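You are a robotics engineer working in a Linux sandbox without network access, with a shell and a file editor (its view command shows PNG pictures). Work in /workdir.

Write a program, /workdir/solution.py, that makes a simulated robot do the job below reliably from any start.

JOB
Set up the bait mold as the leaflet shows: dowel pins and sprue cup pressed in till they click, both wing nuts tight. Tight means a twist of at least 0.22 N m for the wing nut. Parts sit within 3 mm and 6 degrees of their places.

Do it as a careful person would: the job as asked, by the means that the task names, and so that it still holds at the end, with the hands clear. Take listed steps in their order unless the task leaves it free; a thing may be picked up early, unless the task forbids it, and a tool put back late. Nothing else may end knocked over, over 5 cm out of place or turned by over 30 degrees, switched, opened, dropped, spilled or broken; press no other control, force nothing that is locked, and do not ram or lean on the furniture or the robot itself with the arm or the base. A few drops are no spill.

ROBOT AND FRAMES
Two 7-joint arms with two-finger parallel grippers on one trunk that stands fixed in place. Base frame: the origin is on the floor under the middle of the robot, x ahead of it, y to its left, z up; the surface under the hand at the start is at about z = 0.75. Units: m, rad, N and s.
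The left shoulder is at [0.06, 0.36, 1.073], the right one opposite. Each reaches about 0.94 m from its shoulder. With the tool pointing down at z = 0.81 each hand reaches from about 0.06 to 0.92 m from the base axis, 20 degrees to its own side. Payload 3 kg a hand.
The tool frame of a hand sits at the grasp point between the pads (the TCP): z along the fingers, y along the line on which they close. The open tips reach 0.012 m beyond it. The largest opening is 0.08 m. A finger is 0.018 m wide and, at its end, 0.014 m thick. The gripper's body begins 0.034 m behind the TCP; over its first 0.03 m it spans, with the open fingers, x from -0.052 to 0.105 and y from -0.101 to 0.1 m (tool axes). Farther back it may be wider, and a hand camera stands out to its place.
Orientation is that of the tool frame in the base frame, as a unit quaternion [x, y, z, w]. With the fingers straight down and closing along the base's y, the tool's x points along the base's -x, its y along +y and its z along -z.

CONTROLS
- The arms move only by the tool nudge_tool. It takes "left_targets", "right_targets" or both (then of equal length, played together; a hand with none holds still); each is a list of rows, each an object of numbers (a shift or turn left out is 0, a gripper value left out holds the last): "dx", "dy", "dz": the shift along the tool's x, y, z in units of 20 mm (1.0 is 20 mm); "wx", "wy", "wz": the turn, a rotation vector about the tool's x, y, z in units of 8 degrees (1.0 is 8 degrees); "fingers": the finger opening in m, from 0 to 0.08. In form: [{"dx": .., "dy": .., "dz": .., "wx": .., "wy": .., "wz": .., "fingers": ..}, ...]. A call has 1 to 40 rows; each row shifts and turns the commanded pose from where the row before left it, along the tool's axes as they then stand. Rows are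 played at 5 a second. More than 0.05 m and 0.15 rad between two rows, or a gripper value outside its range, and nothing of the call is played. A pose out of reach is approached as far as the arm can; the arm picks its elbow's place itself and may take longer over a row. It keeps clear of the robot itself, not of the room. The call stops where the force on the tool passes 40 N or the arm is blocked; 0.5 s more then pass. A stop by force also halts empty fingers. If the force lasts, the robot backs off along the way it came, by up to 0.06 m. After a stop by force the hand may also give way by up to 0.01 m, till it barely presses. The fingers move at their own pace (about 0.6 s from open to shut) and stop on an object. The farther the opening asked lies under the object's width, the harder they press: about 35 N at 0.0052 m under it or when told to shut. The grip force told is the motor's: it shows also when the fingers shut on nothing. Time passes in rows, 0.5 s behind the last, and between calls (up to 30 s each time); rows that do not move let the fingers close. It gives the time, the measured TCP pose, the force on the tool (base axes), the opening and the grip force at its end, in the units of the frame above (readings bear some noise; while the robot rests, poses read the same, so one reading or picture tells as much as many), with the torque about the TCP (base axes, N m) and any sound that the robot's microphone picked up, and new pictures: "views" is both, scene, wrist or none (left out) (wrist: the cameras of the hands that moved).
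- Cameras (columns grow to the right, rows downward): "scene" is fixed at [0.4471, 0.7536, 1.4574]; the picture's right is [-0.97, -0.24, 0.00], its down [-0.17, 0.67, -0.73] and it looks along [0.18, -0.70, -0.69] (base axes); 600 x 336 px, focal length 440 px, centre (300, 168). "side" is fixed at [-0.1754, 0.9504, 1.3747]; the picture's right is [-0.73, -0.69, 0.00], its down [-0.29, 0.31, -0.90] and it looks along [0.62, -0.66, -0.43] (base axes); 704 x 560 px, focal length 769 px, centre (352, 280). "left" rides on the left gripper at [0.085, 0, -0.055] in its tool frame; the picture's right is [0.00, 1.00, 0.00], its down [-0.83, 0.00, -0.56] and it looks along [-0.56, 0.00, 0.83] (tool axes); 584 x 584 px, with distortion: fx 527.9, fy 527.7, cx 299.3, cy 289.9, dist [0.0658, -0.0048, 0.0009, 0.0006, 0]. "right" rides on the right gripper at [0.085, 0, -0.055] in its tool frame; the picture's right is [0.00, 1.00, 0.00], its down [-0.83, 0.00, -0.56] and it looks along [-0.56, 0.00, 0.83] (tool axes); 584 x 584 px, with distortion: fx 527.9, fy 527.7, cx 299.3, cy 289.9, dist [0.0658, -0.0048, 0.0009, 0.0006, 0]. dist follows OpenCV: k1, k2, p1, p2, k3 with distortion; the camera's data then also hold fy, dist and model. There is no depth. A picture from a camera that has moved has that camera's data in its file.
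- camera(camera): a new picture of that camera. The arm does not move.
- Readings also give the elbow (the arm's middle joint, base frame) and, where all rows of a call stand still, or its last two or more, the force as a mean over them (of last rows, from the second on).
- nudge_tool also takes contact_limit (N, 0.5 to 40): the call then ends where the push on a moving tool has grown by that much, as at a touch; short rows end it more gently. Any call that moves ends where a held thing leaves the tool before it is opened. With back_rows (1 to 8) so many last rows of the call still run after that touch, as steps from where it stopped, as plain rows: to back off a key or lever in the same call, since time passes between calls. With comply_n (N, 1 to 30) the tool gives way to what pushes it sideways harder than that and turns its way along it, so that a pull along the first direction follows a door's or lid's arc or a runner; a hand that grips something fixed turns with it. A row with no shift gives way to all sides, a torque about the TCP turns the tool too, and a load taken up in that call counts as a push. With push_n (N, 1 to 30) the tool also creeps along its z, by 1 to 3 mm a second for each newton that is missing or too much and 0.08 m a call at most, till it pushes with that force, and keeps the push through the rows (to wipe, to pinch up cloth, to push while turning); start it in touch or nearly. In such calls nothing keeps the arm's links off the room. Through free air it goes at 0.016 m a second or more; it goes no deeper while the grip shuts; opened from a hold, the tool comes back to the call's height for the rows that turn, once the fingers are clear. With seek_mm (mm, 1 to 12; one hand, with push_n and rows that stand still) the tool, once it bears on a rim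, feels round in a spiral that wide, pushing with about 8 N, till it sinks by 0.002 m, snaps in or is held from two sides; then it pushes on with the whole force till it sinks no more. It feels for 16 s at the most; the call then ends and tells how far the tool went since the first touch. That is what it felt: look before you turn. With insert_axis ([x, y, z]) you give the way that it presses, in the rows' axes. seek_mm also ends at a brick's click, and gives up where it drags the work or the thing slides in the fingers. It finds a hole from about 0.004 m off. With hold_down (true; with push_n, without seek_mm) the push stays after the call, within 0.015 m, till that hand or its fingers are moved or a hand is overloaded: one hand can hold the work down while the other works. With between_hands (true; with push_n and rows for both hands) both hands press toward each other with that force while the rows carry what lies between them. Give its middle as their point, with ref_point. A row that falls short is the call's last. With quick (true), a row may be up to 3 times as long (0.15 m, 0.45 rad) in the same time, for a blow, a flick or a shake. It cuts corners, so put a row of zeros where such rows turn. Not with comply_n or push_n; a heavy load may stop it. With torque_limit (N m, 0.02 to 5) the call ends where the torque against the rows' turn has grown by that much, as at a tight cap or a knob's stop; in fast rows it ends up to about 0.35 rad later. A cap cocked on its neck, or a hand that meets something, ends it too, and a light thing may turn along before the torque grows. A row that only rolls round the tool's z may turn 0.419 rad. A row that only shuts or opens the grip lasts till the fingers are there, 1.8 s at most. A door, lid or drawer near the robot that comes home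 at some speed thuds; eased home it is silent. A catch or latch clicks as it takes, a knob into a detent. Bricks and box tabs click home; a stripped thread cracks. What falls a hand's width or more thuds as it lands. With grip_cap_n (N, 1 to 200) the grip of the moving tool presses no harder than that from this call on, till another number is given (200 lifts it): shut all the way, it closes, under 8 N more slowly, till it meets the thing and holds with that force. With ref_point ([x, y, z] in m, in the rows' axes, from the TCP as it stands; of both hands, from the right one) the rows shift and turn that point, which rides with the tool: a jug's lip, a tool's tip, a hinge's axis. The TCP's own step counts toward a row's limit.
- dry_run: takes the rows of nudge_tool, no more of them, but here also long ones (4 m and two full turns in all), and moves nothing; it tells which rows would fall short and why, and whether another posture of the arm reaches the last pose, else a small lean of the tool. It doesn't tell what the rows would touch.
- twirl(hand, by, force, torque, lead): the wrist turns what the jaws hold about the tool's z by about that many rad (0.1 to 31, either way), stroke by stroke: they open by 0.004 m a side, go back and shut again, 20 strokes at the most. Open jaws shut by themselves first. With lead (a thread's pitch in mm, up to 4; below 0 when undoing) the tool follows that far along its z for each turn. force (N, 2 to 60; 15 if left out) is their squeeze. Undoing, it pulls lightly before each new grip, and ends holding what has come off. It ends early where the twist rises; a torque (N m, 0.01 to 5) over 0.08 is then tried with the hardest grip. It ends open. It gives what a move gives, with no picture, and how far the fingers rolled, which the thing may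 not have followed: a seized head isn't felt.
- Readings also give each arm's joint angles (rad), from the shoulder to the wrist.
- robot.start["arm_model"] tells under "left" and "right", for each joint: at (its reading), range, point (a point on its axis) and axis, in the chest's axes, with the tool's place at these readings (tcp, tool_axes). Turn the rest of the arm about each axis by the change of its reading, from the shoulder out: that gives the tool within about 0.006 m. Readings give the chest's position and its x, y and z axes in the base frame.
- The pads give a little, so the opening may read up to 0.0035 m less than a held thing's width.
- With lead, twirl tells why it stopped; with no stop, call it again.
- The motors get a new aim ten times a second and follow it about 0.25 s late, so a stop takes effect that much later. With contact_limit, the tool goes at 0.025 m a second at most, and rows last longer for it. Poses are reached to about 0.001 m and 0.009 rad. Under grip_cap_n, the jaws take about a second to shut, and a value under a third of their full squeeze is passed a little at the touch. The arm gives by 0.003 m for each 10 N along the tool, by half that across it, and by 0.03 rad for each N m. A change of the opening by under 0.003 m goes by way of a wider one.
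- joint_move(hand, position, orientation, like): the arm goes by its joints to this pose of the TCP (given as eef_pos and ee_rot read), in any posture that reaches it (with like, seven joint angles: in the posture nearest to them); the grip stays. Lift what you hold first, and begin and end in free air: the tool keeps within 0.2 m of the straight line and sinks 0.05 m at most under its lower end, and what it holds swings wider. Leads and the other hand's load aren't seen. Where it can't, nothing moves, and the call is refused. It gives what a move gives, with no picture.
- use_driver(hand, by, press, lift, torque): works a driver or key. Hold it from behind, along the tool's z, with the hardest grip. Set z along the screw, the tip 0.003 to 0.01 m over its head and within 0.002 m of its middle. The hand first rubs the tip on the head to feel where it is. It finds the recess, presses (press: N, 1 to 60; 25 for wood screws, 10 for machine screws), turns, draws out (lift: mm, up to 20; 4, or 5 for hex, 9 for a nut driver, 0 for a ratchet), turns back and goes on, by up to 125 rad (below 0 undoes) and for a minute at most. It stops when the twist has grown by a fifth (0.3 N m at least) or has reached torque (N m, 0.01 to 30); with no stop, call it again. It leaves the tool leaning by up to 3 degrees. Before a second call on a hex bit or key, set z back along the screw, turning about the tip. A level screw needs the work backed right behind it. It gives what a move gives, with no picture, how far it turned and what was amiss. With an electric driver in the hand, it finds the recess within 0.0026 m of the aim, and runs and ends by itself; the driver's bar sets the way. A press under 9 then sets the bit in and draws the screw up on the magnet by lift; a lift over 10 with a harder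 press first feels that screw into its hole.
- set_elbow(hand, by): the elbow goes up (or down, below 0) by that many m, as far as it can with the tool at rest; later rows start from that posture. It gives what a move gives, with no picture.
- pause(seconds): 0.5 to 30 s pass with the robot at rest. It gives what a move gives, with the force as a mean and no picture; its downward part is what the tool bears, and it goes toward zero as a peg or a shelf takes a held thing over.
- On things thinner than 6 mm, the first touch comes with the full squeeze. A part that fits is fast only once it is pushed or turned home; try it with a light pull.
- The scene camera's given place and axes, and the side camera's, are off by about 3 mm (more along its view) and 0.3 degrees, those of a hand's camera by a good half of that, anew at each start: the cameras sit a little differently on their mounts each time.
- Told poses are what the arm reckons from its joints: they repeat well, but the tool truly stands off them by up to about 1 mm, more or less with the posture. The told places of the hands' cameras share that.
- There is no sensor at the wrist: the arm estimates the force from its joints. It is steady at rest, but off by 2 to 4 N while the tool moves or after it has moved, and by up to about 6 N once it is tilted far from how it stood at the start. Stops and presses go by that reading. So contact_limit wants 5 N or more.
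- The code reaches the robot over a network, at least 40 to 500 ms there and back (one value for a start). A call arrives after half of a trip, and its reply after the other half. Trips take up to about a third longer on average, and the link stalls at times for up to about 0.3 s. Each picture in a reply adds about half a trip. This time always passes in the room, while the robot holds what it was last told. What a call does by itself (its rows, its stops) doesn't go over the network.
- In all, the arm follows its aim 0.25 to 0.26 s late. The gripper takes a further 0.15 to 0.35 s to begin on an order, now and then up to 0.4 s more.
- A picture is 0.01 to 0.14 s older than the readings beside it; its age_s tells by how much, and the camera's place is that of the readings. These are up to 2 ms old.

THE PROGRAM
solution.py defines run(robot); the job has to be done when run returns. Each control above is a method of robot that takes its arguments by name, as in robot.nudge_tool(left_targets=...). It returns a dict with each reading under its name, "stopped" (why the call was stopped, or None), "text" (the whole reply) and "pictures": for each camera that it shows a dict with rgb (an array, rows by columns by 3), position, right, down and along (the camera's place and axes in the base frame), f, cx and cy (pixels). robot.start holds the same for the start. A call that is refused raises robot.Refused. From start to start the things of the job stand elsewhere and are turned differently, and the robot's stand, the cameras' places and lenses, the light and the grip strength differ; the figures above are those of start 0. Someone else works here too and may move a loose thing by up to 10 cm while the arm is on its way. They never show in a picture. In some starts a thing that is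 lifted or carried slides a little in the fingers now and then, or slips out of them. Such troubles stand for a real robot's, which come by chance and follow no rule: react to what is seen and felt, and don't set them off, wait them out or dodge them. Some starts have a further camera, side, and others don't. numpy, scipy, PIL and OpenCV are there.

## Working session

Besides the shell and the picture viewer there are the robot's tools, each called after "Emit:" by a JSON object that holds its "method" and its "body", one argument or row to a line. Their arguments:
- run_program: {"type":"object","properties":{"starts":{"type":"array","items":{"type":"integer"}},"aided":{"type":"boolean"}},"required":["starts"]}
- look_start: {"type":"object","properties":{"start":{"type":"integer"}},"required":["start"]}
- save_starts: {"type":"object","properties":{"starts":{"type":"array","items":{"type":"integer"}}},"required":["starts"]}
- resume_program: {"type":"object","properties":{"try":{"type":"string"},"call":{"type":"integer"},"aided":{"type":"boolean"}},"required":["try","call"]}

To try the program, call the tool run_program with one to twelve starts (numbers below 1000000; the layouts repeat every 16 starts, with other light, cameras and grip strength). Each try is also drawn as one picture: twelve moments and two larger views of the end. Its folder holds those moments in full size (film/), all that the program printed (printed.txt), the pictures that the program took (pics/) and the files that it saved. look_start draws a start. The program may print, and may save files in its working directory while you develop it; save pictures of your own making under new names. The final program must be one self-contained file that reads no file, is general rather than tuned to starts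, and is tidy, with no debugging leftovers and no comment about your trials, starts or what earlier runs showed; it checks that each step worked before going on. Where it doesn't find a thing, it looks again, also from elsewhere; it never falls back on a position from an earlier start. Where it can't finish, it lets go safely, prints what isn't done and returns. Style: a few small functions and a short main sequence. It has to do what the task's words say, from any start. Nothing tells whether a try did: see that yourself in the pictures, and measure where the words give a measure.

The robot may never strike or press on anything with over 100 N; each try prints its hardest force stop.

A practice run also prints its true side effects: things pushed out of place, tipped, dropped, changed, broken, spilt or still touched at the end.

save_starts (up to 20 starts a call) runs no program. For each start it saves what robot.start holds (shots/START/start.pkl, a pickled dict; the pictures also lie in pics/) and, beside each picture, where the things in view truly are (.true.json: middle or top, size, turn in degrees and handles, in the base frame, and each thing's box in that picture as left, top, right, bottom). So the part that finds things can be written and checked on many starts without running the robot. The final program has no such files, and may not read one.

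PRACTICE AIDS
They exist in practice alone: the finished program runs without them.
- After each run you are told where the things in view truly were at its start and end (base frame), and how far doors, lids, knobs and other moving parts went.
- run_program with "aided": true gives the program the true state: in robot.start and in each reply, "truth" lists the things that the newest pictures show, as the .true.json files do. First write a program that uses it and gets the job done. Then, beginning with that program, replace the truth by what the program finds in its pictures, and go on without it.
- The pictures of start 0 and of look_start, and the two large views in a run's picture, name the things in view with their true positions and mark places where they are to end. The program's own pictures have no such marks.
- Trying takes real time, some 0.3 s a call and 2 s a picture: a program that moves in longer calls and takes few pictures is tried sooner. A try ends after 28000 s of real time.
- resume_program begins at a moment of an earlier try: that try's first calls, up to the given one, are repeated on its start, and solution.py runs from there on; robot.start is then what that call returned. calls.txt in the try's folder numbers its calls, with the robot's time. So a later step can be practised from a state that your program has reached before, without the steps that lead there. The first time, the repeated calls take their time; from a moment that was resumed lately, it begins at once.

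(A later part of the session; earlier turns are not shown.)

```bash
cd /workdir && cat dev/p6.py; cat dev/dbg.py
```

```text
# ---------------------------------------------------------------- finding a part and picking it up

def alike(first, second):
    return norm(place(first) - place(second)) < 5 and abs(first[:3, 2] @ second[:3, 2]) > 0.97


def convincing(kind, match):
    """Tells whether a match is to be believed; the outline of the rods' bright shafts is faint."""
    return match.merit > 25 and match.share > (0.3 if kind.colour is None else 0.24)


def inspect(bench, part):
    """Looks closely at a part from one side after another till two views agree; gives it anew, or None."""
    spot, kind, ground = place(part.pose), part.kind, bench.ground(part)
    arm, views, pose, sure = bench.nearest_arm(spot), [], part.pose, False
    for heading in (0, -80, 60, -150):
        for view in bench.tour(arm, [arm.viewpoint(spot, 120 + 30 * kind.step, arm.side * heading, -10)]):
            views.append(bench.unexplained(view, but=part))
            match = second_thoughts(kind, examine(kind, spot[:2], views, ground, 6), pose, views, ground)
            sure, pose = convincing(kind, match) and alike(match.pose, pose), match.pose
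        if len(views) > 1 and (sure or not convincing(kind, match)):
            break
    bench.forget(part)
    if sure:
        bench.loose.append(Part(kind, pose))
    return bench.loose[-1] if sure else None


def searches(bench):
    """Views in which to search for a missing part: round where it was lost, then all over the table."""
    if bench.lost is not None:
        spot, bench.lost = np.r_[bench.lost[:2], bench.board[2, 3] + TABLE_LEVEL], None
        arm = bench.nearest_arm(spot)
        yield bench.tour(arm, [arm.viewpoint(spot, 340, arm.side * heading, -15) for heading in (0, -80, 50)])
    for sweep in range(3):
        views = [view for arm in sorted(bench.arms, key=lambda arm: arm is not bench.working)
                 for view in bench.survey(arm, sweep)]
        bench.loose = []
        yield views


def find(bench, kind, near):
    """A loose part of a kind, freshly seen; of several, the nearest to a point."""
    def candidates():
        parts = [part for part in bench.loose if part.kind is kind]
        return sorted(parts, key=lambda part: norm(place(part.pose) - near))

    if bench.lost is None and candidates():
        part = candidates()[0]
        if seen := inspect(bench, part):
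            return seen
        bench.lost = place(part.pose)
    for views in searches(bench):
        for bare_mold in (False, True):
            bench.take_stock(views, bare_mold)
            for part in candidates():
                if seen := inspect(bench, part):
                    return seen
                bench.decoys.append(part)
    bench.decoys = []
    raise Trouble(f"no {kind.name} is to be found")


def approach(bench, plan):
    """Brings the open hand over a part and makes sure that it is still there; gives it as it is seen now."""
    arm, part, above = plan.arm, plan.part, raised(plan.part.pose @ plan.grip.pose, 45)
    views = [bench.unexplained(bench.look(arm, above, opening=plan.opening), but=part)]
    starts = [stepped(part.pose, [0, 0, 0, 0, 0, heading]) for heading in (0, -4, 4)]
    match = best(refine(part.kind, start, views, (2, 2, 0.1, 0.2, 0.2, 3), unseen=0) for start in starts)
    if convincing(part.kind, match) and alike(match.pose, part.pose):
        bench.forget(part)
        bench.loose.append(Part(part.kind, match.pose))
    elif (seen := inspect(bench, part)) and alike(seen.pose, part.pose):
        bench.loose[-1] = part
        bench.travel(arm, above)
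    else:
        bench.lost = None if seen else place(part.pose)
        raise Trouble(f"the {part.kind.name} is not where it was")
    return bench.loose[-1]


def lower_around(bench, arm, part, target):
    """Lowers the open fingers round a part. Where the tips have to be very low, they feel for the ground."""
    level, room = target[2, 3], -depth_in(bench.ground(part), fingers(arm.gap, arm.gap).corners, target)
    arm.settle(raised(target, 30))
    if arm.sink(level + 4, step=3) < 2:
        arm.sink(level - (room + 2.5 if room < 4.5 else 0), step=1)
    if arm.pose[2, 3] > level + 2.5:
        arm.go(raised(target, 45))
        raise Trouble(f"the fingers met something above the {part.kind.name}")


def pick_up(bench, plan):
    arm, grip, part = plan.arm, plan.grip, approach(bench, plan)
    target = part.pose @ grip.pose
    lower_around(bench, arm, part, target)
    miss = place(inv(arm.pose) @ target) * [1, 0, 1]
    arm.grip(0)
    if abs(arm.gap - grip.gap) > 1.5 + grip.gap / 20:
        if arm.gap < 3:
            bench.forget(part)
            bench.lost = place(part.pose)
            if not arm.reply["stopped"]:
                bench.decoys.append(part)
        arm.grip(plan.opening)
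        arm.go(raised(target, 45))
        raise Trouble(f"the fingers did not close on the {part.kind.name}")
    bench.forget(part)
    arm.load, arm.origin = Part(part.kind, shift(*miss) @ inv(grip.pose)), part.pose
    arm.go(raised(target, 30), step=10)


def let_go(arm):
    """Opens the fingers a little and rises; gives the part as it was left."""
    part, arm.load = Part(arm.load.kind, arm.pose @ arm.load.pose), None
    arm.grip(arm.gap + RELEASE)
    arm.go(raised(arm.aim, 45), step=15)
    return part


def set_down(bench, arm, goal):
    target = goal @ inv(arm.load.pose)
    bench.travel(arm, raised(target, 12))
    arm.sink(target[2, 3] - 4, force=5, step=1)
    bench.loose.append(let_go(arm))


# ---------------------------------------------------------------- putting a part in

def measure_load(bench, arm, view):
    """Takes from a view how the part sits in the fingers, where it may have slid or turned."""
    kind, held = arm.load
    views = [view.without(sum(view.trace(*thing) for thing in [(MOLD, bench.mold)] + bench.parts()))]
    steady = fit(kind.shape, arm.pose @ held, views, (0.5, 0.2, 0.7, 0.3, 0.7, 1.5), (8, 5, 4, 3, 2.5),
                 arm.pose, 0.02, 0)
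    slid = best(fit(kind.shape, arm.pose @ turn(y=angle) @ held, views, (1.5, 0.3, 4, 1, 4, 3), (24, 8, 5, 4, 3, 2.5),
                    arm.pose, 0.02, 0) for angle in (0, -10, 10, -20, 20))
    match = clearly_better(steady, slid) if slid.share > steady.share else steady
    if match.merit > 10:
        arm.load = Part(kind, inv(arm.pose) @ match.pose)


def look_at_mold(bench, arm, tool):
    """A view from a pose given in the mold's frame, with the mold measured afresh unless the held top hides it."""
    for _ in range(2):
        view = bench.look(arm, bench.mold @ tool)
        if (arm.load and arm.load.kind is MOLD_TOP) or bench.measure_mold(arm, view):
            return view
        bench.find_mold(arm)
    raise Trouble("the mold cannot be made out")


def line_up(bench, arm, goal, height):
    """Holds the part at a height over its goal (in the mold's frame); gives the tool's level at that goal."""
    measure_load(bench, arm, look_at_mold(bench, arm, raised(goal @ inv(arm.load.pose), height + 12)))
    target = bench.mold @ goal @ inv(arm.load.pose)
    arm.settle(raised(target, height))
    return target[2, 3]


def put_in(bench, arm, seat, goal):
    for _ in range(3):
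        level = line_up(bench, arm, goal, seat.entry + 4)
        allowed = min(seat.entry / 2, 3)
        if arm.sink(level - 1.5, force=7) > allowed + 1.5:
            arm.feel_way_in()
            arm.sink(level - 1.5, force=7)
        if arm.pose[2, 3] < level + allowed:
            let_go(arm)
            bench.seated[seat] = goal
            return
        arm.go(raised(arm.aim, level + seat.entry + 14 - arm.pose[2, 3]), step=10)
    raise Trouble(f"the {seat.name} does not go in")


def stands_in(seat, pose):
    """Tells whether a part at a pose in the mold's frame is in a seat, if perhaps not yet home."""
    off = place(pose) - seat.spot
    askew = min(norm(rotation_vector(pose @ inv(spin))) for spin in seat.kind.spins)
    return norm(off[:2]) < 1.8 and off[2] < seat.loose + 2.5 and askew < 10


def bring(bench, seat, whim):
    """Finds a part for a seat and puts it in; if need be, it first stands the part up or clears its way."""
    for _ in range(6):
        part = find(bench, seat.kind, moved(bench.mold, seat.spot))
        if stands_in(seat, inv(bench.mold) @ part.pose):
            bench.forget(part)
            bench.seated[seat] = inv(bench.mold) @ part.pose
            return
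        plan = plan_for(bench, part, seat, whim)
        if other := in_the_way(bench, plan):
            if not (other := inspect(bench, other)):
                continue
            plan = plan_to_set_down(bench, other, bench.ground(other), whim) or plan
        goal = inv(bench.mold) @ plan.goal
        if plan.seat and seat.kind is MOLD_TOP:
            check_rods(bench, plan.arm, raised(goal @ plan.grip.pose, 70))
        pick_up(bench, plan)
        if plan.seat:
            put_in(bench, plan.arm, seat, goal)
            return
        set_down(bench, plan.arm, plan.goal)
    raise Trouble(f"the {seat.name} does not come to lie handily")


# ---------------------------------------------------------------- making a part fast and checking it

def upright_tool(bench, spot):
    """The arm and the pose, in the mold's frame, that most easily have the fingers straight down at a spot."""
    tools = shift(*spot) @ np.array(headings(15, 360, FINGERS_DOWN))
    options = [(arm.strain(raised(bench.mold @ tool, 50)) + 3 * (arm is not bench.working)
                + norm(rotation_vector(inv(arm.aim) @ bench.mold @ tool)) / 90, arm, tool)
               for arm in bench.arms for tool in tools]
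    return min(options, key=lambda option: option[0])[1:]


def press(bench, seat, clicked):
    """Pushes a part home with the shut fingers."""
    arm, tool = upright_tool(bench, np.add(seat.spot, (0, 0, seat.kind.shape.corners[:, 2].max() + 12)))
    look_at_mold(bench, arm, raised(tool, 30))
    arm.grip(0)
    target, clicks = bench.mold @ tool, arm.clicks
    arm.settle(raised(target, seat.loose + 6))
    for force in (15, 25):
        proud = arm.sink(target[2, 3] - 8, force, step=1) - 8
        clicked = clicked or arm.clicks > clicks
        if proud < 1.5 and clicked:
            break
    arm.go(raised(target, 30), step=10)
    if abs(proud) > 2:
        bench.unseat(seat)
        raise Trouble(f"the {seat.name} is not home")
    bench.seated[seat] = shift(*(seat.spot - place(bench.seated[seat]))) @ bench.seated[seat]


def nut_on_stud(bench, arm, seat, tool):
    """The pose of the nut on a stud, in the mold's frame."""
    view = look_at_mold(bench, arm, raised(tool, 55))
    views = [view.without(view.trace(TOP, bench.mold))]
    starts = [bench.mold @ raised(shift(*seat.spot), rise) @ turned
              for rise in (0, 4, 8) for turned in headings(15, 180)]
    match = best(fit(NUT, start, views, (0.4, 0.4, 2, 0.3, 0.3, 10), (5, 4, 3, 2.5), sway=0.1) for start in starts)
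    if not convincing(WING_NUT, match):
        bench.unseat(seat)
        raise Trouble(f"the {seat.name} is not on its stud")
    bench.seated[seat] = inv(bench.mold) @ match.pose
    return bench.seated[seat]


LEAD, TIGHT = 1.25, 0.6  # the studs' thread, in mm a turn; the twist that is aimed at, in N m


def twist(arm, slack_torque):
    """Turns a gripped nut clockwise as far as the wrist likes to go; tells whether it became tight."""
    by = arm.roll(arm.aim) + 90
    if arm.go(arm.aim @ shift(z=LEAD * by / 360) @ turn(z=by), swing=12, torque_limit=0.35):
        return False
    for _ in range(8):
        arm.go(arm.aim @ turn(z=6), rest=3)
        if arm.reading("torque")[2] - slack_torque > TIGHT:
            return True
    return False


def run_down(arm, lowest):
    """Screws the nut between the open fingers down in half turns; tells whether it became tight."""
    level, slack_torques = arm.pose[2, 3], []
    for _ in range(20):
        slack_torques.append(arm.reading("torque")[2])
        start = arm.roll(arm.aim)
        arm.grip(0)
        tight = arm.gap > 11 and twist(arm, np.mean(slack_torques))
        arm.grip(50)
        if tight:
            return True
        level = max(level - LEAD * (start - arm.roll(arm.aim)) / 360, lowest)
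        arm.take_place()
        arm.go(raised(arm.aim, level - arm.aim[2, 3]) @ turn(z=-180 * (arm.roll(arm.aim) < -60)), swing=22)
    return False


def tighten(bench, seat):
    """Takes a nut on its stud by the hub, with the wings across the fingers, and screws it tight."""
    arm, tool = upright_tool(bench, seat.spot)
    nut = nut_on_stud(bench, arm, seat, tool)
    hub = bench.mold @ shift(*seat.spot[:2], nut[2, 3] + 14.5) @ levelled(shift(*-place(nut)) @ nut) @ FINGERS_DOWN
    hub = hub @ turn(z=arm.roll(hub) - (arm.roll(hub) + 70) % 180 + 70)
    bench.travel(arm, raised(hub, 25), opening=50)
    arm.settle(raised(hub, 22))
    arm.sink(hub[2, 3], step=3)
    tight = run_down(arm, moved(bench.mold, seat.spot)[2] + 14.5)
    arm.take_place()
    arm.go(raised(arm.aim, 30))
    if nut_on_stud(bench, arm, seat, tool)[2, 3] > seat.spot[2] + 2.5 or not tight:
        raise Trouble(f"the {seat.name} is not down and tight")


def out_of_groove(kind, home, view):
    """Tells whether a rod's handle fails to show its colour where it belongs, or the rod shows beside its groove."""
    colours = view.rgb[(view.cover(ROD_HANDLE, home, 0) & view.clear) > 0]
    match = fit(kind.shape, home, [view], (1, 1, 0.15, 0.1, 0.2, 0.7), (12, 5, 4, 3, 2.5), sway=0.02, unseen=0)
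    beside = match.share > 0.4 and norm(place(match.pose - home)) > 2.5
    return beside or (tint(colours, kind.colour) > 0.08).mean() < 0.35


def check_rods(bench, arm, tool):
    """Looks from a pose in the mold's frame whether the rods that were put in lie in their grooves."""
    view = look_at_mold(bench, arm, tool)
    for seat in [seat for seat in bench.seated if seat.kind in (BLUE_ROD, RED_ROD)]:
        home = bench.mold @ shift(*seat.spot)
        if view.shows(moved(home, ROD_HANDLE.corners)).mean() > 0.8 and out_of_groove(seat.kind, home, view):
            bench.unseat(seat)
            raise Trouble(f"the {seat.name} does not lie in its groove")


def check_top(bench, arm, seat):
    """Looks from two sides whether the top lies flat on the mold."""
    views = bench.tour(arm, [arm.viewpoint(place(bench.mold), 240, -arm.side * heading, -10) for heading in (0, 90)])
    match = fit(TOP, bench.mold, views, (1, 1, 3, 1, 1, 1), (12, 6, 4, 3, 2.5), sway=0.2)
    off = moved(inv(bench.mold) @ match.pose, TOP.corners) - TOP.corners
    if not convincing(MOLD_TOP, match) or abs(off).max() > 2.5:
        bench.unseat(seat)
        raise Trouble("the top does not lie flat on the mold")


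def install(bench, seat, whim):
    clicks = sum(arm.clicks for arm in bench.arms)
    if seat not in bench.seated:
        bring(bench, seat, whim)
    arm = bench.working
    if seat.kind is WING_NUT:
        tighten(bench, seat)
    elif seat.kind in (DOWEL_PIN, SPRUE_CUP):
        press(bench, seat, sum(arm.clicks for arm in bench.arms) > clicks)
    elif seat.kind is MOLD_TOP:
        check_top(bench, arm, seat)
    else:
        check_rods(bench, arm, inv(bench.mold) @ raised(arm.aim, 25))
    bench.done.add(seat)


# ---------------------------------------------------------------- the job

def empty_hands(bench):
    """Puts back what a hand still holds, and notes where a hand has lost its part."""
    for arm in bench.arms:
        if arm.load:
            load, arm.load = arm.load, None
            arm.grip(0)
            if arm.gap > 3:
                arm.load = load
                set_down(bench, arm, arm.origin)
            else:
                bench.lost = place(arm.pose)
                arm.grip(14)


def set_up(bench):
    """Installs the parts in the leaflet's order, trying each several times."""
    setbacks = collections.Counter()
    while seat := next((seat for seat in SEATS if seat not in bench.done), None):
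        try:
            empty_hands(bench)
            install(bench, seat, whim=2 * setbacks[seat])
        except Trouble as trouble:
            print(f"{seat.name}: {trouble}")
            setbacks[seat] += 1
            if setbacks[seat] == 8:
                raise Trouble(f"gave up on the {seat.name}") from trouble


def park(bench):
    empty_hands(bench)
    bench.use(None)


def run(robot):
    cv2.setNumThreads(1)
    bench = Bench(robot)
    for steps in ((Bench.explore, set_up), (park,)):
        try:
            for step in steps:
                step(bench)
        except (Trouble, robot.Refused) as trouble:
            print(f"Stopped: {trouble}")
    left_to_do = [seat.name for seat in SEATS if seat not in bench.done]
    print("Not done: " + ", ".join(left_to_do) if left_to_do else "The mold is set up.")


# ======== dev wrapper
import pickle, time, traceback, sys
np.set_printoptions(suppress=True, linewidth=200, precision=1)
LOG = open('log.txt', 'w'); EV = []; G = dict(pic=0, call=0, truth={}, robot=None)
def say(*a): print('%6.1f c%-4d' % (G.get('clock', 0), G['call']), *a, file=LOG, flush=True)
def yaw_(p): return np.degrees(np.arctan2(p[1, 0], p[0, 0]))
def P(p): return '%s t%.0f y%.0f' % (place(p), tilt(p[:3, 2]), yaw_(p))
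def M(m): return 'm%.0f/%.2f' % (m.merit, m.share)
class Spy:
    def __init__(s, r): s.r = r; s.start = r.start; s.Refused = r.Refused
    def __getattr__(s, n):
        def f(**k):
            r = getattr(s.r, n)(**k); G['call'] += 1; G['clock'] = r.get('clock', G.get('clock', 0))
            if r.get('pictures'): G['pic'] += 1; G['truth'] = r.get('truth', [])
            for p in r.get('pictures', {}).values(): p['n'] = G['pic']
            h = 'left' if 'left_targets' in k else 'right'; o = {a: b for a, b in k.items() if 'targets' not in a and a != 'views'}
            if n == 'nudge_tool' and abs(k[h + '_targets'][0].get('wz', 0) - .75) < .02 and k[h + '_targets'][-1] == {} and len(k[h + '_targets']) == 4: o = 'step'
            if n == 'dry_run':
                if 'fall short' in r['text']: say('   dry', h, r['text'][:160].replace('\n', ' '))
            elif r.get('stopped') or r.get('heard') or o:
                say('   ', h[0], o, 'z%.1f' % (1000 * r[h + '_eef_pos'][2]), 'F', r[h + '_force'], 'Tz', r[h + '_torque'][2], 'gap', r[h + '_finger_gap'], r.get('heard', ''), str(r.get('stopped') or '')[:70 if o else 200])
            return r
        return f
def wrap(owner, name, show):
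    f = owner[name] if isinstance(owner, dict) else getattr(owner, name)
    def g(*a, **k):
        t = time.process_time(); r = f(*a, **k); s = show(r, *a, **k); t = time.process_time() - t
        if s is not None: say(name, s, '(%.0fs)' % t if t > 3 else '')
        return r
    owner.__setitem__(name, g) if isinstance(owner, dict) else setattr(owner, name, g)
NAMES = {id(globals()[n]): n for n in 'MOLD TOP PIN CUP NUT THICK_ROD THIN_ROD LEAFLET BOARD'.split()}
_vi = View.__init__
def vi(s, picture, arm=None): _vi(s, picture, arm); s.n = picture.get('n', 0)
View.__init__ = vi
def vs_truth(shape, pose):
    c = moved(pose, (shape.corners.min(0) + shape.corners.max(0)) / 2); T = [t for t in G['truth'] if 'centre' in t and 'board' not in t['name']]
    if not T: return ''
    t = min(T, key=lambda t: norm(np.array(t['centre']) * 1000 - c)); return 'vs %s %s t%.0f' % (t['name'][-6:], c - np.array(t['centre']) * 1000, t['tilt'])
_fit = fit
def fit(shape, start, views, *a, **k):
    m = _fit(shape, start, views, *a, **k); G.setdefault('fits', []).append((m, shape, views, start)); G['fits'] = G['fits'][-60:]
    if len(a) and len(a[0]) == 6 and tuple(a[0][:3]) in ((1, 1, 0.15), (1, 1, 3)): say('check', keep('check', m))
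    return m
def keep(tag, m=None, pose=None):
    for mm, shape, views, start in G['fits'][::-1]:
        if (m is None and pose is None) or mm is m or (pose is not None and abs(mm.pose - pose).max() < 1e-6):
            EV.append(dict(tag=tag, shape=NAMES[id(shape)], pose=mm.pose, start=start, merit=mm.merit, share=mm.share, views=[(v.n, v.arm.name, v.arm.mount, np.packbits(v.clear), v.arm.sag) for v in views]))
            return 'e%d %s %s d%s %s' % (len(EV) - 1, M(mm), P(mm.pose), step_between(start, mm.pose), vs_truth(shape, mm.pose))
    return 'no fit ' + M(best(f[0] for f in G['fits'][-5:]))
g = globals()
wrap(g, 'search', lambda r, w, v, gr: ''.join('\n        %s %s %s' % (k.name, M(m), P(m.pose)) for k, m in r) if v else None)
wrap(g, 'second_thoughts', lambda r, k, m, e, v, gr: k.name + ' %dv ' % len(v) + keep('st', r) if G.get('explored') else None)
wrap(g, 'mold_in', lambda r, *a: keep('mold_in', r))
wrap(g, 'nut_on_stud', lambda r, b, *a: keep('nut', pose=b.mold @ r) + ' in mold ' + P(r))
wrap(g, 'measure_load', lambda r, b, arm, v: keep('load', pose=arm.pose @ arm.load.pose) + ' held %s steady %s slid %s' % (place(arm.load.pose), M(G['fits'][-6][0]), M(best(f[0] for f in G['fits'][-5:]))))
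wrap(Bench, 'measure_mold', lambda r, *a: keep('mold'))
wrap(Bench, 'calibrate', lambda r, b, arm: arm.name + ' ' + keep('cal') + ' mount %s' % step_between(np.eye(4), arm.mount))
wrap(Bench, 'explore', lambda r, b: G.update(explored=1) or 'board %s leaflet %s' % (P(b.board), P(b.leaflet[0][1])))
wrap(g, 'choose', lambda r, b, part, *a, **k: '%s -> ' % part.kind.name + ('None' if r is None else '%s gap %.0f open %.0f pick lean %.0f head %.0f; put lean %.0f head %.0f goal %s' % (r.arm.name, r.grip.gap, r.opening, lean_of(part.pose @ r.grip.pose), heading_of(part.pose @ r.grip.pose), lean_of(r.goal @ r.grip.pose), heading_of(r.goal @ r.grip.pose), P(r.goal))))
_best = best
def best(ms):
    ms = list(ms); m = _best(ms)
    if sys._getframe(1).f_code.co_name == 'approach': say('refine', keep('refine', m))
    return m
wrap(g, 'in_the_way', lambda r, *a: r and r.kind.name + ' ' + P(r.pose))
wrap(g, 'pick_up', lambda r, b, plan: 'gap %.1f' % plan.arm.gap)
wrap(g, 'line_up', lambda r, b, arm, goal, h: 'level %.1f off %s' % (r - np.mean(arm.biases, 0)[2] - arm.sag, step_between(arm.pose @ arm.load.pose, raised(b.mold @ goal, h))))
_install = install
def install(bench, seat, whim):
    say('=====', seat.name)
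    try: _install(bench, seat, whim)
    except Trouble as e: say('TROUBLE', e); raise
_run = run
def run(robot):
    try: _run(Spy(robot))
    except Exception: print(traceback.format_exc()[-1500:])
    print('clock', G.get('clock'), 'calls', G['call'], 'pics', G['pic'], 'MB', __import__('resource').getrusage(0).ru_maxrss // 1024); pickle.dump(EV, open('ev.pkl', 'wb'))
```

```bash
cd /workdir && awk '/left thick core rod/{f=1} f' runs/025_start110/log.txt | cut -c1-210 | head -70; cat dev/ev.py
```

```text
 371.1 c141  ===== left thick core rod
 378.3 c142  second_thoughts thick core rod 1v e40 m158/0.57 [559.7 133.5 777.9] t1 y-0 d[ 0.   0.1 -0.  -0.  -1.2 -0. ]  
 383.3 c143  second_thoughts thick core rod 2v e41 m363/0.61 [559.6 133.5 778. ] t1 y0 d[-0.   0.   0.  -0.  -1.1  5.2]  
 383.3 c143  choose thick core rod -> None 
 383.3 c143  choose thick core rod -> None 
 383.3 c145  choose thick core rod -> left gap 14 open 23 pick lean 1 head -180; put lean 0 head -75 goal [529.8  50.2 768.6] t0 y105 
 390.1 c146  refine e42 m179/0.59 [559.8 133.5 778. ] t1 y-0 d[ 0.2  0.1 -0.  -0.   0.1 -0.2] 
 399.4 c153      l {'contact_limit': 6} z788.4 F [0.9, -0.2, -0.4] Tz 0.03 gap 0.0228  
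 401.3 c154      l {'contact_limit': 6} z783.7 F [1.7, -0.7, 0.1] Tz 0.09 gap 0.0228  
 404.1 c156  pick_up gap 13.9 
 412.6 c158      l {'contact_limit': 5} z775.1 F [-0.4, 0.1, 0.3] Tz -0.03 gap 0.0139  stopped in row 15 (left hand): the force on the tool changed by as muc
 419.9 c161  second_thoughts thick core rod 1v e43 m193/0.67 [530.7  50.7 768.8] t1 y107 d[ 2.7  0.7  0.2 -0.5 -0.2 -3.1]  
 424.9 c162  second_thoughts thick core rod 2v e44 m322/0.58 [530.   50.6 769.2] t3 y106 d[-0.5  0.6  0.6 -2.8 -0.7  0.6]  
 424.9 c162  choose thick core rod -> None 
 424.9 c162  choose thick core rod -> None 
 424.9 c164  choose thick core rod -> left gap 14 open 32 pick lean 3 head -74; put lean 0 head -75 goal [529.8  90.2 768.6] t0 y105 
 429.8 c165  refine e45 m263/0.52 [529.7  50.9 769.3] t3 y105 d[-0.2  0.3  0.1 -0.3 -0.1 -0.3] 
 440.6 c173      l {'contact_limit': 6} z778.8 F [0.6, -0.5, 0.6] Tz 0.02 gap 0.032  
 443.5 c174      l {'contact_limit': 6} z772.9 F [0.5, -0.2, 1.8] Tz -0.01 gap 0.032  stopped in row 10 (left hand): the force on the tool changed by as muc
 446.6 c176  pick_up gap 13.5 
 452.5 c178      l {'contact_limit': 5} z772.5 F [0.1, 0.1, 0.3] Tz -0.09 gap 0.0135  stopped in row 13 (left hand): the force on the tool changed by as muc
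 459.9 c181  second_thoughts thick core rod 1v e46 m185/0.66 [530.8  90.8 768.8] t0 y106 d[ 0.6  0.4  0.1 -0.3 -0.1  1.5]  
 464.8 c182  second_thoughts thick core rod 2v e47 m285/0.57 [530.1  90.7 769.2] t3 y105 d[-0.2  0.3  0.6 -2.7 -0.7  0.1]  
 464.8 c182  choose thick core rod -> None 
 464.8 c182  choose thick core rod -> None 
 464.8 c184  choose thick core rod -> left gap 14 open 32 pick lean 3 head -75; put lean 0 head -75 goal [529.8  50.2 768.6] t0 y105 
 469.5 c185  refine e48 m225/0.46 [529.9  91.  769.2] t3 y105 d[-0.1  0.4  0.1 -0.3 -0.1 -0.3] 
 477.8 c191      l {'contact_limit': 6} z778.8 F [-0.1, -0.3, -0.2] Tz 0.07 gap 0.0317  
 480.9 c192      l {'contact_limit': 6} z772.9 F [0.2, 0.0, -0.4] Tz 0.03 gap 0.0317  stopped in row 10 (left hand): the force on the tool changed by as muc
 484.1 c194  pick_up gap 13.5 
 490.2 c196      l {'contact_limit': 5} z772.5 F [0.1, 0.2, -0.1] Tz -0.11 gap 0.0135  stopped in row 15 (left hand): the force on the tool changed by as muc
 497.6 c199  second_thoughts thick core rod 1v e49 m200/0.67 [530.3  50.6 768.9] t0 y107 d[ 2.8  0.6  0.2 -0.3 -0.1 -2.7]  
 502.5 c200  second_thoughts thick core rod 2v e50 m375/0.60 [529.2  50.6 771.5] t4 y106 d[-1.1  0.   2.7 -2.8 -2.8 -1.5]  
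 502.5 c200  choose thick core rod -> None 
 502.5 c200  choose thick core rod -> None 
 502.5 c202  choose thick core rod -> left gap 14 open 32 pick lean 4 head -74; put lean 0 head -75 goal [529.8  90.2 768.6] t0 y105 
 507.4 c203  refine e51 m263/0.51 [529.3  50.9 771.5] t4 y106 d[ 0.2  0.3 -0.  -0.  -0.  -0.2] 
 518.2 c211      l {'contact_limit': 6} z780.7 F [-0.4, -0.5, 1.0] Tz -0.05 gap 0.0317  
 520.9 c212      l {'contact_limit': 6} z774.1 F [-1.2, -0.6, 1.6] Tz 0.02 gap 0.0317  stopped in row 9 (left hand): the force on the tool changed by as much
 524.2 c214  pick_up gap 13.9 
 530.0 c216      l {'contact_limit': 5} z772.4 F [0.4, -0.8, 0.7] Tz -0.02 gap 0.0139  stopped in row 14 (left hand): the force on the tool changed by as muc
 537.2 c219  second_thoughts thick core rod 1v e52 m179/0.66 [529.5  90.2 768.8] t1 y107 d[-0.1  0.1  0.1 -0.6 -0.2 -2.9]  
 542.0 c220  second_thoughts thick core rod 2v e53 m319/0.58 [528.6  90.1 769.1] t3 y106 d[ 1.5 -0.1  0.5 -2.9 -0.8  0.8]  
 542.0 c220  choose thick core rod -> None 
 542.0 c220  choose thick core rod -> None 
 542.0 c222  choose thick core rod -> left gap 14 open 32 pick lean 3 head -74; put lean 0 head -75 goal [529.8  50.2 768.6] t0 y105 
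 546.7 c223  refine e54 m262/0.52 [528.7  90.3 769.2] t3 y105 d[ 0.   0.2  0.1 -0.3 -0.1 -0.3] 
 554.1 c228      l {'contact_limit': 6} z779.4 F [0.2, -0.9, 0.8] Tz -0.02 gap 0.0317  
 557.1 c229      l {'contact_limit': 6} z772.9 F [-0.4, 0.1, 0.8] Tz 0.05 gap 0.0317  stopped in row 10 (left hand): the force on the tool changed by as muc
 560.5 c231  pick_up gap 13.5 
 566.5 c233      l {'contact_limit': 5} z772.4 F [-0.4, -0.3, 0.6] Tz 0.0 gap 0.0135  stopped in row 16 (left hand): the force on the tool changed by as muc
 574.2 c236  second_thoughts thick core rod 1v e55 m191/0.67 [529.8  50.5 768.8] t0 y107 d[-1.5  0.2  0.1 -0.3 -0.1 -3. ]  
 578.9 c237  second_thoughts thick core rod 2v e56 m308/0.57 [528.9  50.6 769.2] t3 y106 d[ 0.1  0.2  0.5 -2.9 -0.7  0.6]  
 578.9 c237  choose thick core rod -> None 
 578.9 c237  choose thick core rod -> None 
 578.9 c239  choose thick core rod -> left gap 14 open 32 pick lean 3 head -74; put lean 0 head -75 goal [529.8  90.2 768.6] t0 y105 
 583.5 c240  refine e57 m217/0.47 [528.7  50.9 769.2] t3 y105 d[-0.2  0.3  0.1 -0.3 -0.1 -0.3] 
 594.2 c248      l {'contact_limit': 6} z778.8 F [0.2, 0.6, 0.5] Tz 0.07 gap 0.0317  
 597.2 c249      l {'contact_limit': 6} z773.0 F [-0.3, 0.0, 0.3] Tz -0.03 gap 0.0317  stopped in row 10 (left hand): the force on the tool changed by as muc
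 600.4 c251  pick_up gap 13.5 
 606.5 c253      l {'contact_limit': 5} z772.5 F [0.1, 0.1, -0.9] Tz 0.0 gap 0.0135  stopped in row 15 (left hand): the force on the tool changed by as muc
 609.6 c255  TROUBLE the left thick core rod does not come to lie handily
 609.6 c255  ===== left thick core rod
 613.8 c256  second_thoughts thick core rod 1v e58 m230/0.71 [530.7  90.6 768.8] t0 y106 d[ 0.5  0.7  0.1 -0.4 -0.2  1.1]  
 618.7 c257  second_thoughts thick core rod 2v e59 m344/0.59 [529.8  90.5 769.2] t3 y105 d[-0.4  0.6  0.6 -2.8 -0.7 -0.2]  
 618.7 c257  choose thick core rod -> None 
 618.7 c257  choose thick core rod -> None 
 618.7 c259  choose thick core rod -> left gap 14 open 32 pick lean 3 head -75; put lean 0 head -75 goal [529.8  50.2 768.6] t0 y105 
 623.2 c260  refine e60 m229/0.47 [529.8  90.9 769.3] t3 y104 d[ 0.   0.4  0.1 -0.3 -0.1 -0.3] 
 628.6 c263      l {'contact_limit': 6} z779.0 F [1.1, 0.1, 0.5] Tz -0.04 gap 0.0317  
import pickle,glob,sys,time,types,json,os
exec(open('/workdir/final.py').read())
np.set_printoptions(suppress=True,linewidth=200,precision=2)
src=open('/workdir/dev/off.py').read(); exec(src[src.index('def crop'):src.index('def ready')])
os.path.exists('/workdir/v/a.png') and os.remove('/workdir/v/a.png')
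def rundir(r): return '/workdir/runs/%03d_start%s'%(int(r.split('_')[0]),r.split('_')[1])
def pic(r,n,name):
    f=sorted(x for x in glob.glob(rundir(r)+'/pics/*.png') if not os.path.basename(x).startswith('000'))[n-1]
    p=json.load(open(f[:-4]+'.json')); p['rgb']=cv2.imread(f)[:,:,::-1]; return p
def event(r,i):
    e=dict(pickle.load(open(rundir(r)+'/ev.pkl','rb'))[i]); V=[]
    for n,name,mount,clear,*sag in e['views']:
        v=View(pic(r,n,name),types.SimpleNamespace(mount=mount,name=name,sag=(sag+[0])[0])); v.clear=np.unpackbits(clear)[:584*584].reshape(584,584); V.append(v)
    e['V']=V; e['S']=globals()[e['shape']]; e['tool']=V[-1].told@inv(LENS); return e
def shown(e,v=None,size=400,pose=None,half=None,g=.6):
    pose=e['pose'] if pose is None else pose; S=e['S']; c=moved(pose,(S.corners.min(0)+S.corners.max(0))/2)
    return crop(v or e['V'][-1],c,half or np.ptp(S.corners,axis=0).max()*.75,size,[(S,pose)],g)
if __name__=='__main__' and len(sys.argv)>2 and sys.argv[0].endswith('ev.py'):
    ims=[]
    for a in sys.argv[1:]:
        if '_' in a: r=a; continue
        e=event(r,int(a.rstrip('aw')))
        for v in (e['V'] if 'a' in a else e['V'][-1:]):
            if 'w' in a:
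                im=(255*(v.rgb/255)**.6*(.5+.5*v.clear[...,None])).astype(np.uint8)
                for u in v.outline(e['S'],e['pose'],2000)[1]: cv2.circle(im,tuple(np.clip(np.round(u),-9,999).astype(int)),1,(255,0,255),-1)
                im=cv2.resize(im,(400,400),interpolation=cv2.INTER_AREA)
            else: im=shown(e,v)
            cv2.putText(im,r+' e'+a,(3,14),0,.5,(255,255,0)); ims.append(im)
    sheet(ims,min(4,len(ims)))
```

```bash
cd /workdir && head -30 runs/025_start112/log.txt | cut -c1-200; echo ...; awk '/right wing nut/{f=1} f' runs/025_start112/log.txt | cut -c1-210 | head -24
```

```text
   6.0 c2    mold_in e0 m1144/0.73 [588.3 100.4 783. ] t0 y-0 d[-1.7  0.4 -3.3  0.  -0.2 -0.2]  
  35.6 c10   calibrate right e1 m9872/0.75 [587.4  99.4 785.6] t0 y-0 d[-0.9 -1.   2.6  0.  -0.1  0. ]  mount [-0.4  0.6 -2.7  0.  -0.1 -0.1] 
  45.6 c12   mold_in e2 m1068/0.68 [586.5 101.6 787.2] t0 y-0 d[-0.9 -2.8  1.6  0.  -0.2 -0.2]  
  72.1 c19   calibrate left e3 m8968/0.72 [587.3 100.3 785.9] t0 y-0 d[ 0.8 -1.3 -1.4 -0.1 -0.1  0.1]  mount [-0.8 -0.2  2.  -0.1 -0.1 -0.1] 
  72.1 c19   search 
        thick core rod m201/0.59 [558.1 334.4 776.6] t1 y-0
        thick core rod m201/0.57 [558.1 290.4 776.7] t1 y-0
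        thin core rod m409/0.56 [558.  246.2 775.1] t0 y-0
        thin core rod m166/0.61 [558.  378.5 775.3] t0 y-0
        mold top m2807/0.72 [718.4 184.3 764.8] t6 y-3
        wing nut m339/0.58 [ 475.6 -104.2  749.4] t0 y122
        dowel pin m222/0.54 [499.3 165.7 771.7] t1 y0
        dowel pin m212/0.62 [451.3  80.7 761.8] t0 y1
        sprue cup m184/0.65 [ 748.1 -108.8  759.3] t0 y3
        wing nut m163/0.53 [ 641.1 -192.7  759.3] t0 y90 (63s)
  72.1 c19   explore board [587.8  98.5 785.6] t0 y-0 leaflet [812.9 173.9 751.6] t0 y-3 (70s)
  72.1 c19   ===== right dowel pin
 107.5 c20   second_thoughts dowel pin 1v e4 m78/0.53 [451.6  81.4 761.8] t0 y1 d[0.3 0.7 0.  0.2 0.2 0.5]  
 112.0 c21   second_thoughts dowel pin 2v e5 m174/0.57 [451.5  81.2 761.9] t0 y0 d[ 0.3  0.5  0.1  0.3 -0.   0.2]  
 112.0 c23   choose dowel pin -> left gap 8 open 26 pick lean 0 head -90; put lean 0 head -90 goal [610.2  20.3 790.1] t0 y-0 
 118.0 c24   refine e6 m120/0.58 [451.6  81.  761.9] t0 y0 d[ 0.1 -0.1 -0.  -0.1  0.1  0.2] 
 126.0 c31       l {'contact_limit': 6} z782.2 F [-0.2, 0.1, 0.8] Tz 0.04 gap 0.0268  
 127.7 c32       l {'contact_limit': 6} z777.7 F [-0.9, 0.3, -0.5] Tz 0.11 gap 0.0268  
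 130.3 c34   pick_up gap 8.7 
 133.6 c35   measure_mold e7 m1246/0.71 [587.6 100.2 786. ] t0 y0 d[ 0.2 -0.1  0.4  0.2 -0.1  0.1]  
 133.6 c35   measure_load e8 m43/0.46 [611.2  20.5 813.7] t0 y0 d[ 0.2 -0.7 -0.1 -0.4 -0.1  0.1]  held [-0.8  0.2 15.5] steady m43/0.46 slid m69/0.62 
 140.1 c42   line_up level 806.5 off [ 0.  -0.4  0.1  0.1 -0.3 -0.1] 
 142.6 c43       l {'contact_limit': 7} z806.6 F [-1.9, -0.8, 3.2] Tz 0.02 gap 0.0087  
 148.1 c46   measure_mold e9 m1134/0.72 [587.7 100.3 785.9] t0 y-0 d[ 0.1  0.1 -0.2  0.1 -0.2 -0.1]  
 160.9 c55       l {'contact_limit': 15} z810.1 F [0.1, 0.8, -0.3] Tz 0.03 gap 0.0 snap stopped in row 19 (left hand): the force on the tool changed by as muc
...
 464.1 c222  ===== right wing nut
 473.1 c224  second_thoughts wing nut 1v e59 m139/0.59 [ 476.1 -104.1  749.3] t0 y122 d[0.5 0.1 0.  0.  0.1 2.1]  
 478.1 c225  second_thoughts wing nut 2v e60 m327/0.61 [ 475.7 -104.2  749.2] t0 y122 d[ 0.2 -0.  -0.1 -0.3  0.3  2.1]  
 478.1 c225  choose wing nut -> None 
 478.1 c225  choose wing nut -> None 
 478.1 c225  choose wing nut -> None 
 478.1 c225  choose wing nut -> None 
 478.1 c225  TROUBLE there is no way to take hold of the wing nut
 478.1 c225  ===== right wing nut
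 485.6 c226  second_thoughts wing nut 1v e61 m131/0.57 [ 476.2 -104.3  749.3] t0 y122 d[ 0.5 -0.   0.  -0.2 -0.   2.1]  
 490.6 c227  second_thoughts wing nut 2v e62 m315/0.60 [ 475.9 -104.1  749.3] t0 y122 d[ 0.1  0.1 -0.  -0.3  0.3  2.1]  
 490.6 c227  choose wing nut -> None 
 490.6 c227  choose wing nut -> None 
 490.6 c227  choose wing nut -> None 
 490.6 c227  choose wing nut -> None 
 490.6 c227  TROUBLE there is no way to take hold of the wing nut
 490.6 c227  ===== right wing nut
 497.1 c228  second_thoughts wing nut 1v e63 m144/0.60 [ 476.  -104.1  749.3] t0 y122 d[ 0.1 -0.   0.  -0.1  0.2  2.3]  
 502.1 c229  second_thoughts wing nut 2v e64 m335/0.62 [ 475.9 -104.   749.2] t1 y122 d[ 0.   0.1 -0.1 -0.4  0.4  2.2]  
 502.1 c229  choose wing nut -> None 
 502.1 c229  choose wing nut -> None 
 502.1 c229  choose wing nut -> None 
 502.1 c229  choose wing nut -> None 
 502.1 c229  TROUBLE there is no way to take hold of the wing nut
```

```bash
cd /workdir && cat dev/plan.py dev/both.sh dev/sub.py; sed -n 1,60p dev/off.py | cut -c1-220
```

```text
import pickle,sys,time,types
exec(open('/workdir/final.py').read())
np.set_printoptions(suppress=True,linewidth=200,precision=1)
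KINDS={k.name:k for k in (DOWEL_PIN,WING_NUT,SPRUE_CUP,RED_ROD,BLUE_ROD,MOLD_TOP)}
def fake(s):
    L=pickle.load(open(f'/workdir/dev/lay{s}.pkl','rb')); st=pickle.load(open(f'/workdir/shots/{s}/start.pkl','rb'))
    b=Bench.__new__(Bench); b.arms=[]
    for n in ('right','left'):
        a=Arm.__new__(Arm); a.name=n; a.side=1 if n=='left' else -1
        a.shoulder=1000*(st["chest position"]+np.transpose(st["chest axes"])@st["arm_model"][n]["point"][1]); a.could_go=lambda *k:True; b.arms.append(a)
    b.use=lambda arm:setattr(b,'working',arm); b.working=None
    b.mold=L['mold']; b.board=b.mold.copy(); b.leaflet=[(LEAFLET,L['leaf'])]; b.seated={}; b.done=set()
    b.loose=[Part(KINDS[n],p) for n,p in L['parts']]; return b
def told(b,r): 
    pick,put=r.part.pose@r.grip.pose,r.goal@r.grip.pose
    return '%s g%.0f o%.0f L%.0f/%.0f s%.0f/%.0f'%(r.arm.name[0],r.grip.gap,r.opening,lean_of(pick),lean_of(put),r.arm.stretch(pick),r.arm.stretch(put))
if __name__=='__main__' and sys.argv[0].endswith('plan.py'):
  for s in map(int,sys.argv[1:]):
    b=fake(s); out=[]
    for seat in SEATS:
        part=min((p for p in b.loose if p.kind is seat.kind),key=lambda p:norm(place(p.pose)-moved(b.mold,seat.spot)))
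        n=seat.name.split()[-1]
        for _ in range(4):
            try: r=plan_for(b,part,seat,0)
            except Trouble: out.append(n+' NONE'); r=None; break
            o=in_the_way(b,r)
            if o:
                r=plan_to_set_down(b,o,b.ground(o),0); out.append(n+' CLEAR %s '%o.kind.name+(told(b,r)+str(moved(inv(b.mold),place(r.goal))) if r else 'NONE'))
                if not r: break
                b.forget(o); b.loose.append(Part(o.kind,r.goal))
            elif r.seat: break
            else:
                res=lean_from_seated(seat.kind,r.goal); out.append('%s t%.0f STAGE %s res%.0f %s'%(n,tilt(part.pose[:3,2]),told(b,r),res,moved(inv(b.mold),place(r.goal))))
                b.forget(part); p=r.goal if res>40 else shift(*r.goal[:2,3],b.mold[2,3]-26.3-seat.kind.skin[:,2].min())
                part=Part(part.kind,p); b.loose.append(part)
        if r is None: pass
        elif lean_of(part.pose@r.grip.pose)>12 or lean_of(r.goal@r.grip.pose)>12 or r.grip.cost>3: out.append(n+' '+told(b,r))
        b.forget(part); b.seated[seat]=shift(*seat.spot)
    print(s,'; '.join(out),flush=True)
export OMP_NUM_THREADS=1 OPENBLAS_NUM_THREADS=1; python3 $1 0 1 2 3 4 5 6 7 > /tmp/a 2>&1 & python3 $1 8 9 10 11 12 13 14 15 > /tmp/b 2>&1; wait; cat /tmp/a /tmp/b
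def sub(f,a,b):
    f='/workdir/dev/'+f+'.py'; s=open(f).read(); assert s.count(a)==1,(f,a[:60],s.count(a)); open(f,'w').write(s.replace(a,b))
def redo(f,name,new):
    """replace a top-level or method definition"""
    import re
    f='/workdir/dev/'+f+'.py'; s=open(f).read(); m=re.search(r'^( *)(def|class) %s\b'%name,s,re.M); assert m,(f,name)
    ind=len(m.group(1)); e=re.compile(r'\n\n+ {0,%d}\S'%ind).search(s,m.end())
    end=e.start() if e else len(s.rstrip('\n'))
    new=new.strip('\n')
    open(f,'w').write(s[:m.start()]+new+s[end:] if new else s[:m.start()].rstrip('\n')+s[end:])
import pickle,glob,sys,time,types
for p in ('p1','p1b','p2','p2b','p3'): exec(open(f'/workdir/dev/{p}.py').read())
np.set_printoptions(suppress=True,linewidth=200,precision=2)
def data(s):
    f=sorted(glob.glob(f'/workdir/runs/01[123]_start{s}/data.pkl'))[-1]; d=pickle.load(open(f,'rb'))
    d['arms']={n:types.SimpleNamespace(mount=np.eye(4),name=n,sag=0) for n in('left','right')}
    T={}
    for e in d['log']:
        v=e['view']=View(e['picture'],d['arms'][e['arm']]); v.clear&=1-v.cover(fingers(e['gap'],e['gap']),e['pose'],6)
        for t in e['truth']: T[(t['name'],tuple(t.get('centre',())))]=t
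    d['truth']=list(T.values())
    d['mold']=shift(*(np.array([t for t in T.values() if t['name']=='bait mold'][0]['centre'])*1000-[3.5,0,0]))
    return d
def views(d,tag=None,arm=None): return [e['view'] for e in d['log'] if (tag is None or e['tag'] in tag) and arm in(None,e['arm'])]
def calib(d,verbose=False,tags=('find','cal')):
    out={}
    for n,a in d['arms'].items():
        a.mount=np.eye(4)
        m=fit(MOLD,d['mold'],views(d,'find',n),[10,10,5,1,1,3],(16,6,4)).pose
        r=fit(MOLD,m,views(d,tags,n),[10,10,5,.3,.3,3],(24,12,6,4,2.5,2,2),sway=.25,calibrate=a); m=out[n]=r.pose
        if verbose: print(n,'mold',step_between(d['mold'],m),'mount',step_between(np.eye(4),a.mount),r.share)
    d['fit']=out; return out
def crop(v,centre,half,size=300,things=(),g=.6,field=False):
    c=v.project(np.array(centre,float)); r=half*v.focal[0]/((np.array(centre)-place(v.pose))@v.pose[:3,2]); k=size/2/r
    M=np.array([[k,0,size/2-k*c[0]],[0,k,size/2-k*c[1]]])
    src=255*(v.rgb/255)**g if not field else np.dstack([255*norm(v.edges,axis=2)]*3)
    im=cv2.warpAffine((src*(.5+.5*v.clear[...,None])).astype(np.float32),M,(size,size),flags=cv2.INTER_CUBIC).clip(0,255).astype(np.uint8)
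    for sh,pose in things:
        for u in v.outline(sh,pose,2000)[1]@M[:,:2].T+M[:,2]: cv2.circle(im,tuple(np.round(u*8).astype(int)),6,(255,0,255),-1,shift=3)
    return im
def sheet(ims,cols,name='v/a.png'):
    ims=list(ims); ims+=[ims[0]*0]*(-len(ims)%cols)
    cv2.imwrite('/workdir/'+name,np.vstack([np.hstack(ims[i:i+cols]) for i in range(0,len(ims),cols)])[:,:,::-1])
def ready(s):
    d=data(s); calib(d,tags=('find','cal','survey')); return d
def ortho(d,z,xs,ys,res,V=None):
    m=d['fit']['right']; Y,X=np.meshgrid(np.arange(*ys,res),np.arange(*xs,res)); P=moved(m,np.dstack([X,Y,0*X+z]))
    V=V or views(d,('find','survey')); best=np.full(X.shape,1e9); im=np.zeros(X.shape+(3,),np.uint8)
    for v in V:
        dist=norm(P-place(v.pose),axis=2)+1e9*~v.shows(P); k=dist<best; best[k]=dist[k]; im[k]=v.sample(v.rgb,v.project(P))[k]
    return im
import os; os.path.exists('/workdir/v/a.png') and os.remove('/workdir/v/a.png')
```

```bash
cd /workdir && grep -nE "=====|choose|explore|calibrate|measure_mold" runs/025_start110/log.txt | cut -c1-200 | head -40;  grep -A14 "search" runs/025_start110/log.txt | head -14 | cut -c1-200
```

```text
2:  39.4 c10   calibrate right e1 m9804/0.74 [586.8 -98.8 786.7] t0 y0 d[-1.7 -0.7  0.8  0.   0.  -0.2]  mount [-0.4 -0.8 -1.1  0.1 -0.1  0.2] 
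4:  79.0 c19   calibrate left e3 m9430/0.76 [ 588.9 -100.5  785.5] t0 y0 d[ 2.   0.3  0.1 -0.  -0.   0. ]  mount [ 0.8  0.9  1.  -0.2 -0.1 -0. ] 
16:  79.0 c19   explore board [587.8 -99.8 786.7] t0 y0 leaflet [ 865.7 -129.5  751.6] t0 y3 (73s)
17:  79.0 c19   ===== right dowel pin
20: 124.0 c24   choose dowel pin -> right gap 8 open 26 pick lean 0 head 14; put lean 0 head 60 goal [ 611.9 -180.5  791.2] t0 y45 
25: 150.5 c37   measure_mold e7 m793/0.64 [587.6 -98.6 787. ] t0 y-0 d[-1.3  1.9  0.3 -0.1  0.1 -0. ]  
29: 167.1 c48   measure_mold e9 m932/0.68 [587.5 -98.9 786.9] t0 y0 d[-0.1 -0.3 -0.1 -0.   0.1  0. ]  
31: 176.7 c52   ===== left dowel pin
34: 185.3 c56   choose dowel pin -> right gap 8 open 26 pick lean 0 head 88; put lean 0 head 75 goal [610.5 -18.9 791.4] t0 y-15 
39: 203.2 c63   measure_mold e13 m1285/0.73 [587.4 -98.8 787.5] t0 y0 d[-0.1  0.1  0.6 -0.1  0.1  0. ]  
43: 215.4 c70   measure_mold e15 m1039/0.69 [587.  -98.5 787.2] t0 y0 d[-0.4  0.3 -0.3 -0.1  0.1  0. ]  
45: 224.7 c74   ===== right thin core rod
48: 234.0 c78   choose thin core rod -> right gap 14 open 23 pick lean 5 head 180; put lean 5 head -180 goal [ 538.3 -115.6  787.2] t0 y0 
53: 260.3 c91   measure_mold e19 m914/0.91 [587.3 -99.3 786.8] t0 y0 d[ 0.3 -0.8 -0.4 -0.   0.   0.1]  
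57: 271.3 c97   measure_mold e21 m1017/0.87 [587.4 -99.3 786.8] t0 y0 d[ 0.1 -0.1 -0.  -0.  -0.1 -0.1]  
59: 271.3 c97   ===== left thin core rod
62: 287.6 c102  choose thin core rod -> left gap 14 open 23 pick lean 0 head 180; put lean 0 head -180 goal [538.7 -82.4 786.8] t0 y0 
67: 309.3 c110  measure_mold e26 m772/0.91 [ 588.9 -100.3  787.3] t0 y-0 d[ 1.5 -0.9  0.4  0.   0.  -0.1]  
71: 319.3 c115  measure_mold e28 m978/0.92 [ 588.9 -100.4  786.9] t0 y0 d[-0.  -0.1 -0.4  0.  -0.1  0.1]  
74: 319.3 c115  ===== right thick core rod
77: 331.4 c119  choose thick core rod -> left gap 14 open 23 pick lean 1 head -180; put lean 0 head -180 goal [ 540.2 -151.4  786.9] t0 y0 
82: 355.1 c130  measure_mold e34 m669/0.78 [ 588.9 -100.4  787.1] t0 y-0 d[ 0.1 -0.   0.2  0.1 -0.  -0.1]  
86: 371.1 c141  measure_mold e36 m758/0.88 [ 588.8 -100.2  787. ] t0 y-0 d[-0.2  0.2 -0.1 -0.   0.2  0.1]  
90: 371.1 c141  ===== left thick core rod
93: 383.3 c143  choose thick core rod -> None 
94: 383.3 c143  choose thick core rod -> None 
95: 383.3 c145  choose thick core rod -> left gap 14 open 23 pick lean 1 head -180; put lean 0 head -75 goal [529.8  50.2 768.6] t0 y105 
103: 424.9 c162  choose thick core rod -> None 
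104: 424.9 c162  choose thick core rod -> None 
105: 424.9 c164  choose thick core rod -> left gap 14 open 32 pick lean 3 head -74; put lean 0 head -75 goal [529.8  90.2 768.6] t0 y105 
113: 464.8 c182  choose thick core rod -> None 
114: 464.8 c182  choose thick core rod -> None 
115: 464.8 c184  choose thick core rod -> left gap 14 open 32 pick lean 3 head -75; put lean 0 head -75 goal [529.8  50.2 768.6] t0 y105 
123: 502.5 c200  choose thick core rod -> None 
124: 502.5 c200  choose thick core rod -> None 
125: 502.5 c202  choose thick core rod -> left gap 14 open 32 pick lean 4 head -74; put lean 0 head -75 goal [529.8  90.2 768.6] t0 y105 
133: 542.0 c220  choose thick core rod -> None 
134: 542.0 c220  choose thick core rod -> None 
135: 542.0 c222  choose thick core rod -> left gap 14 open 32 pick lean 3 head -74; put lean 0 head -75 goal [529.8  50.2 768.6] t0 y105 
143: 578.9 c237  choose thick core rod -> None 
  79.0 c19   search 
        thick core rod m129/0.42 [559.7 133.4 777.8] t1 y-0
        thick core rod m123/0.41 [559.7  89.4 777.8] t1 y-0
        thin core rod m89/0.30 [558.8  45.3 776.5] t1 y-2
        thin core rod m71/0.37 [559.5 177.5 776.4] t0 y-0
        mold top m2432/0.64 [728.  -99.3 768.1] t1 y0
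        sprue cup m466/0.82 [446.  -71.  750.3] t0 y0
        wing nut m429/0.45 [ 499.6 -208.4  760.8] t0 y91
        dowel pin m234/0.68 [ 707.1 -241.9  773. ] t1 y-2
        dowel pin m166/0.64 [ 450.1 -212.   763.1] t0 y2
        wing nut m102/0.42 [ 656.1 -432.4  750.4] t0 y-8 (66s)
  79.0 c19   explore board [587.8 -99.8 786.7] t0 y0 leaflet [ 865.7 -129.5  751.6] t0 y3 (73s)
  79.0 c19   ===== right dowel pin
 119.4 c21   second_thoughts dowel pin 1v e4 m41/0.37 [ 707.9 -241.3  773. ] t0 y0 d[ 0.8  0.6  0.  -0.1 -0.5  0. ]  
```

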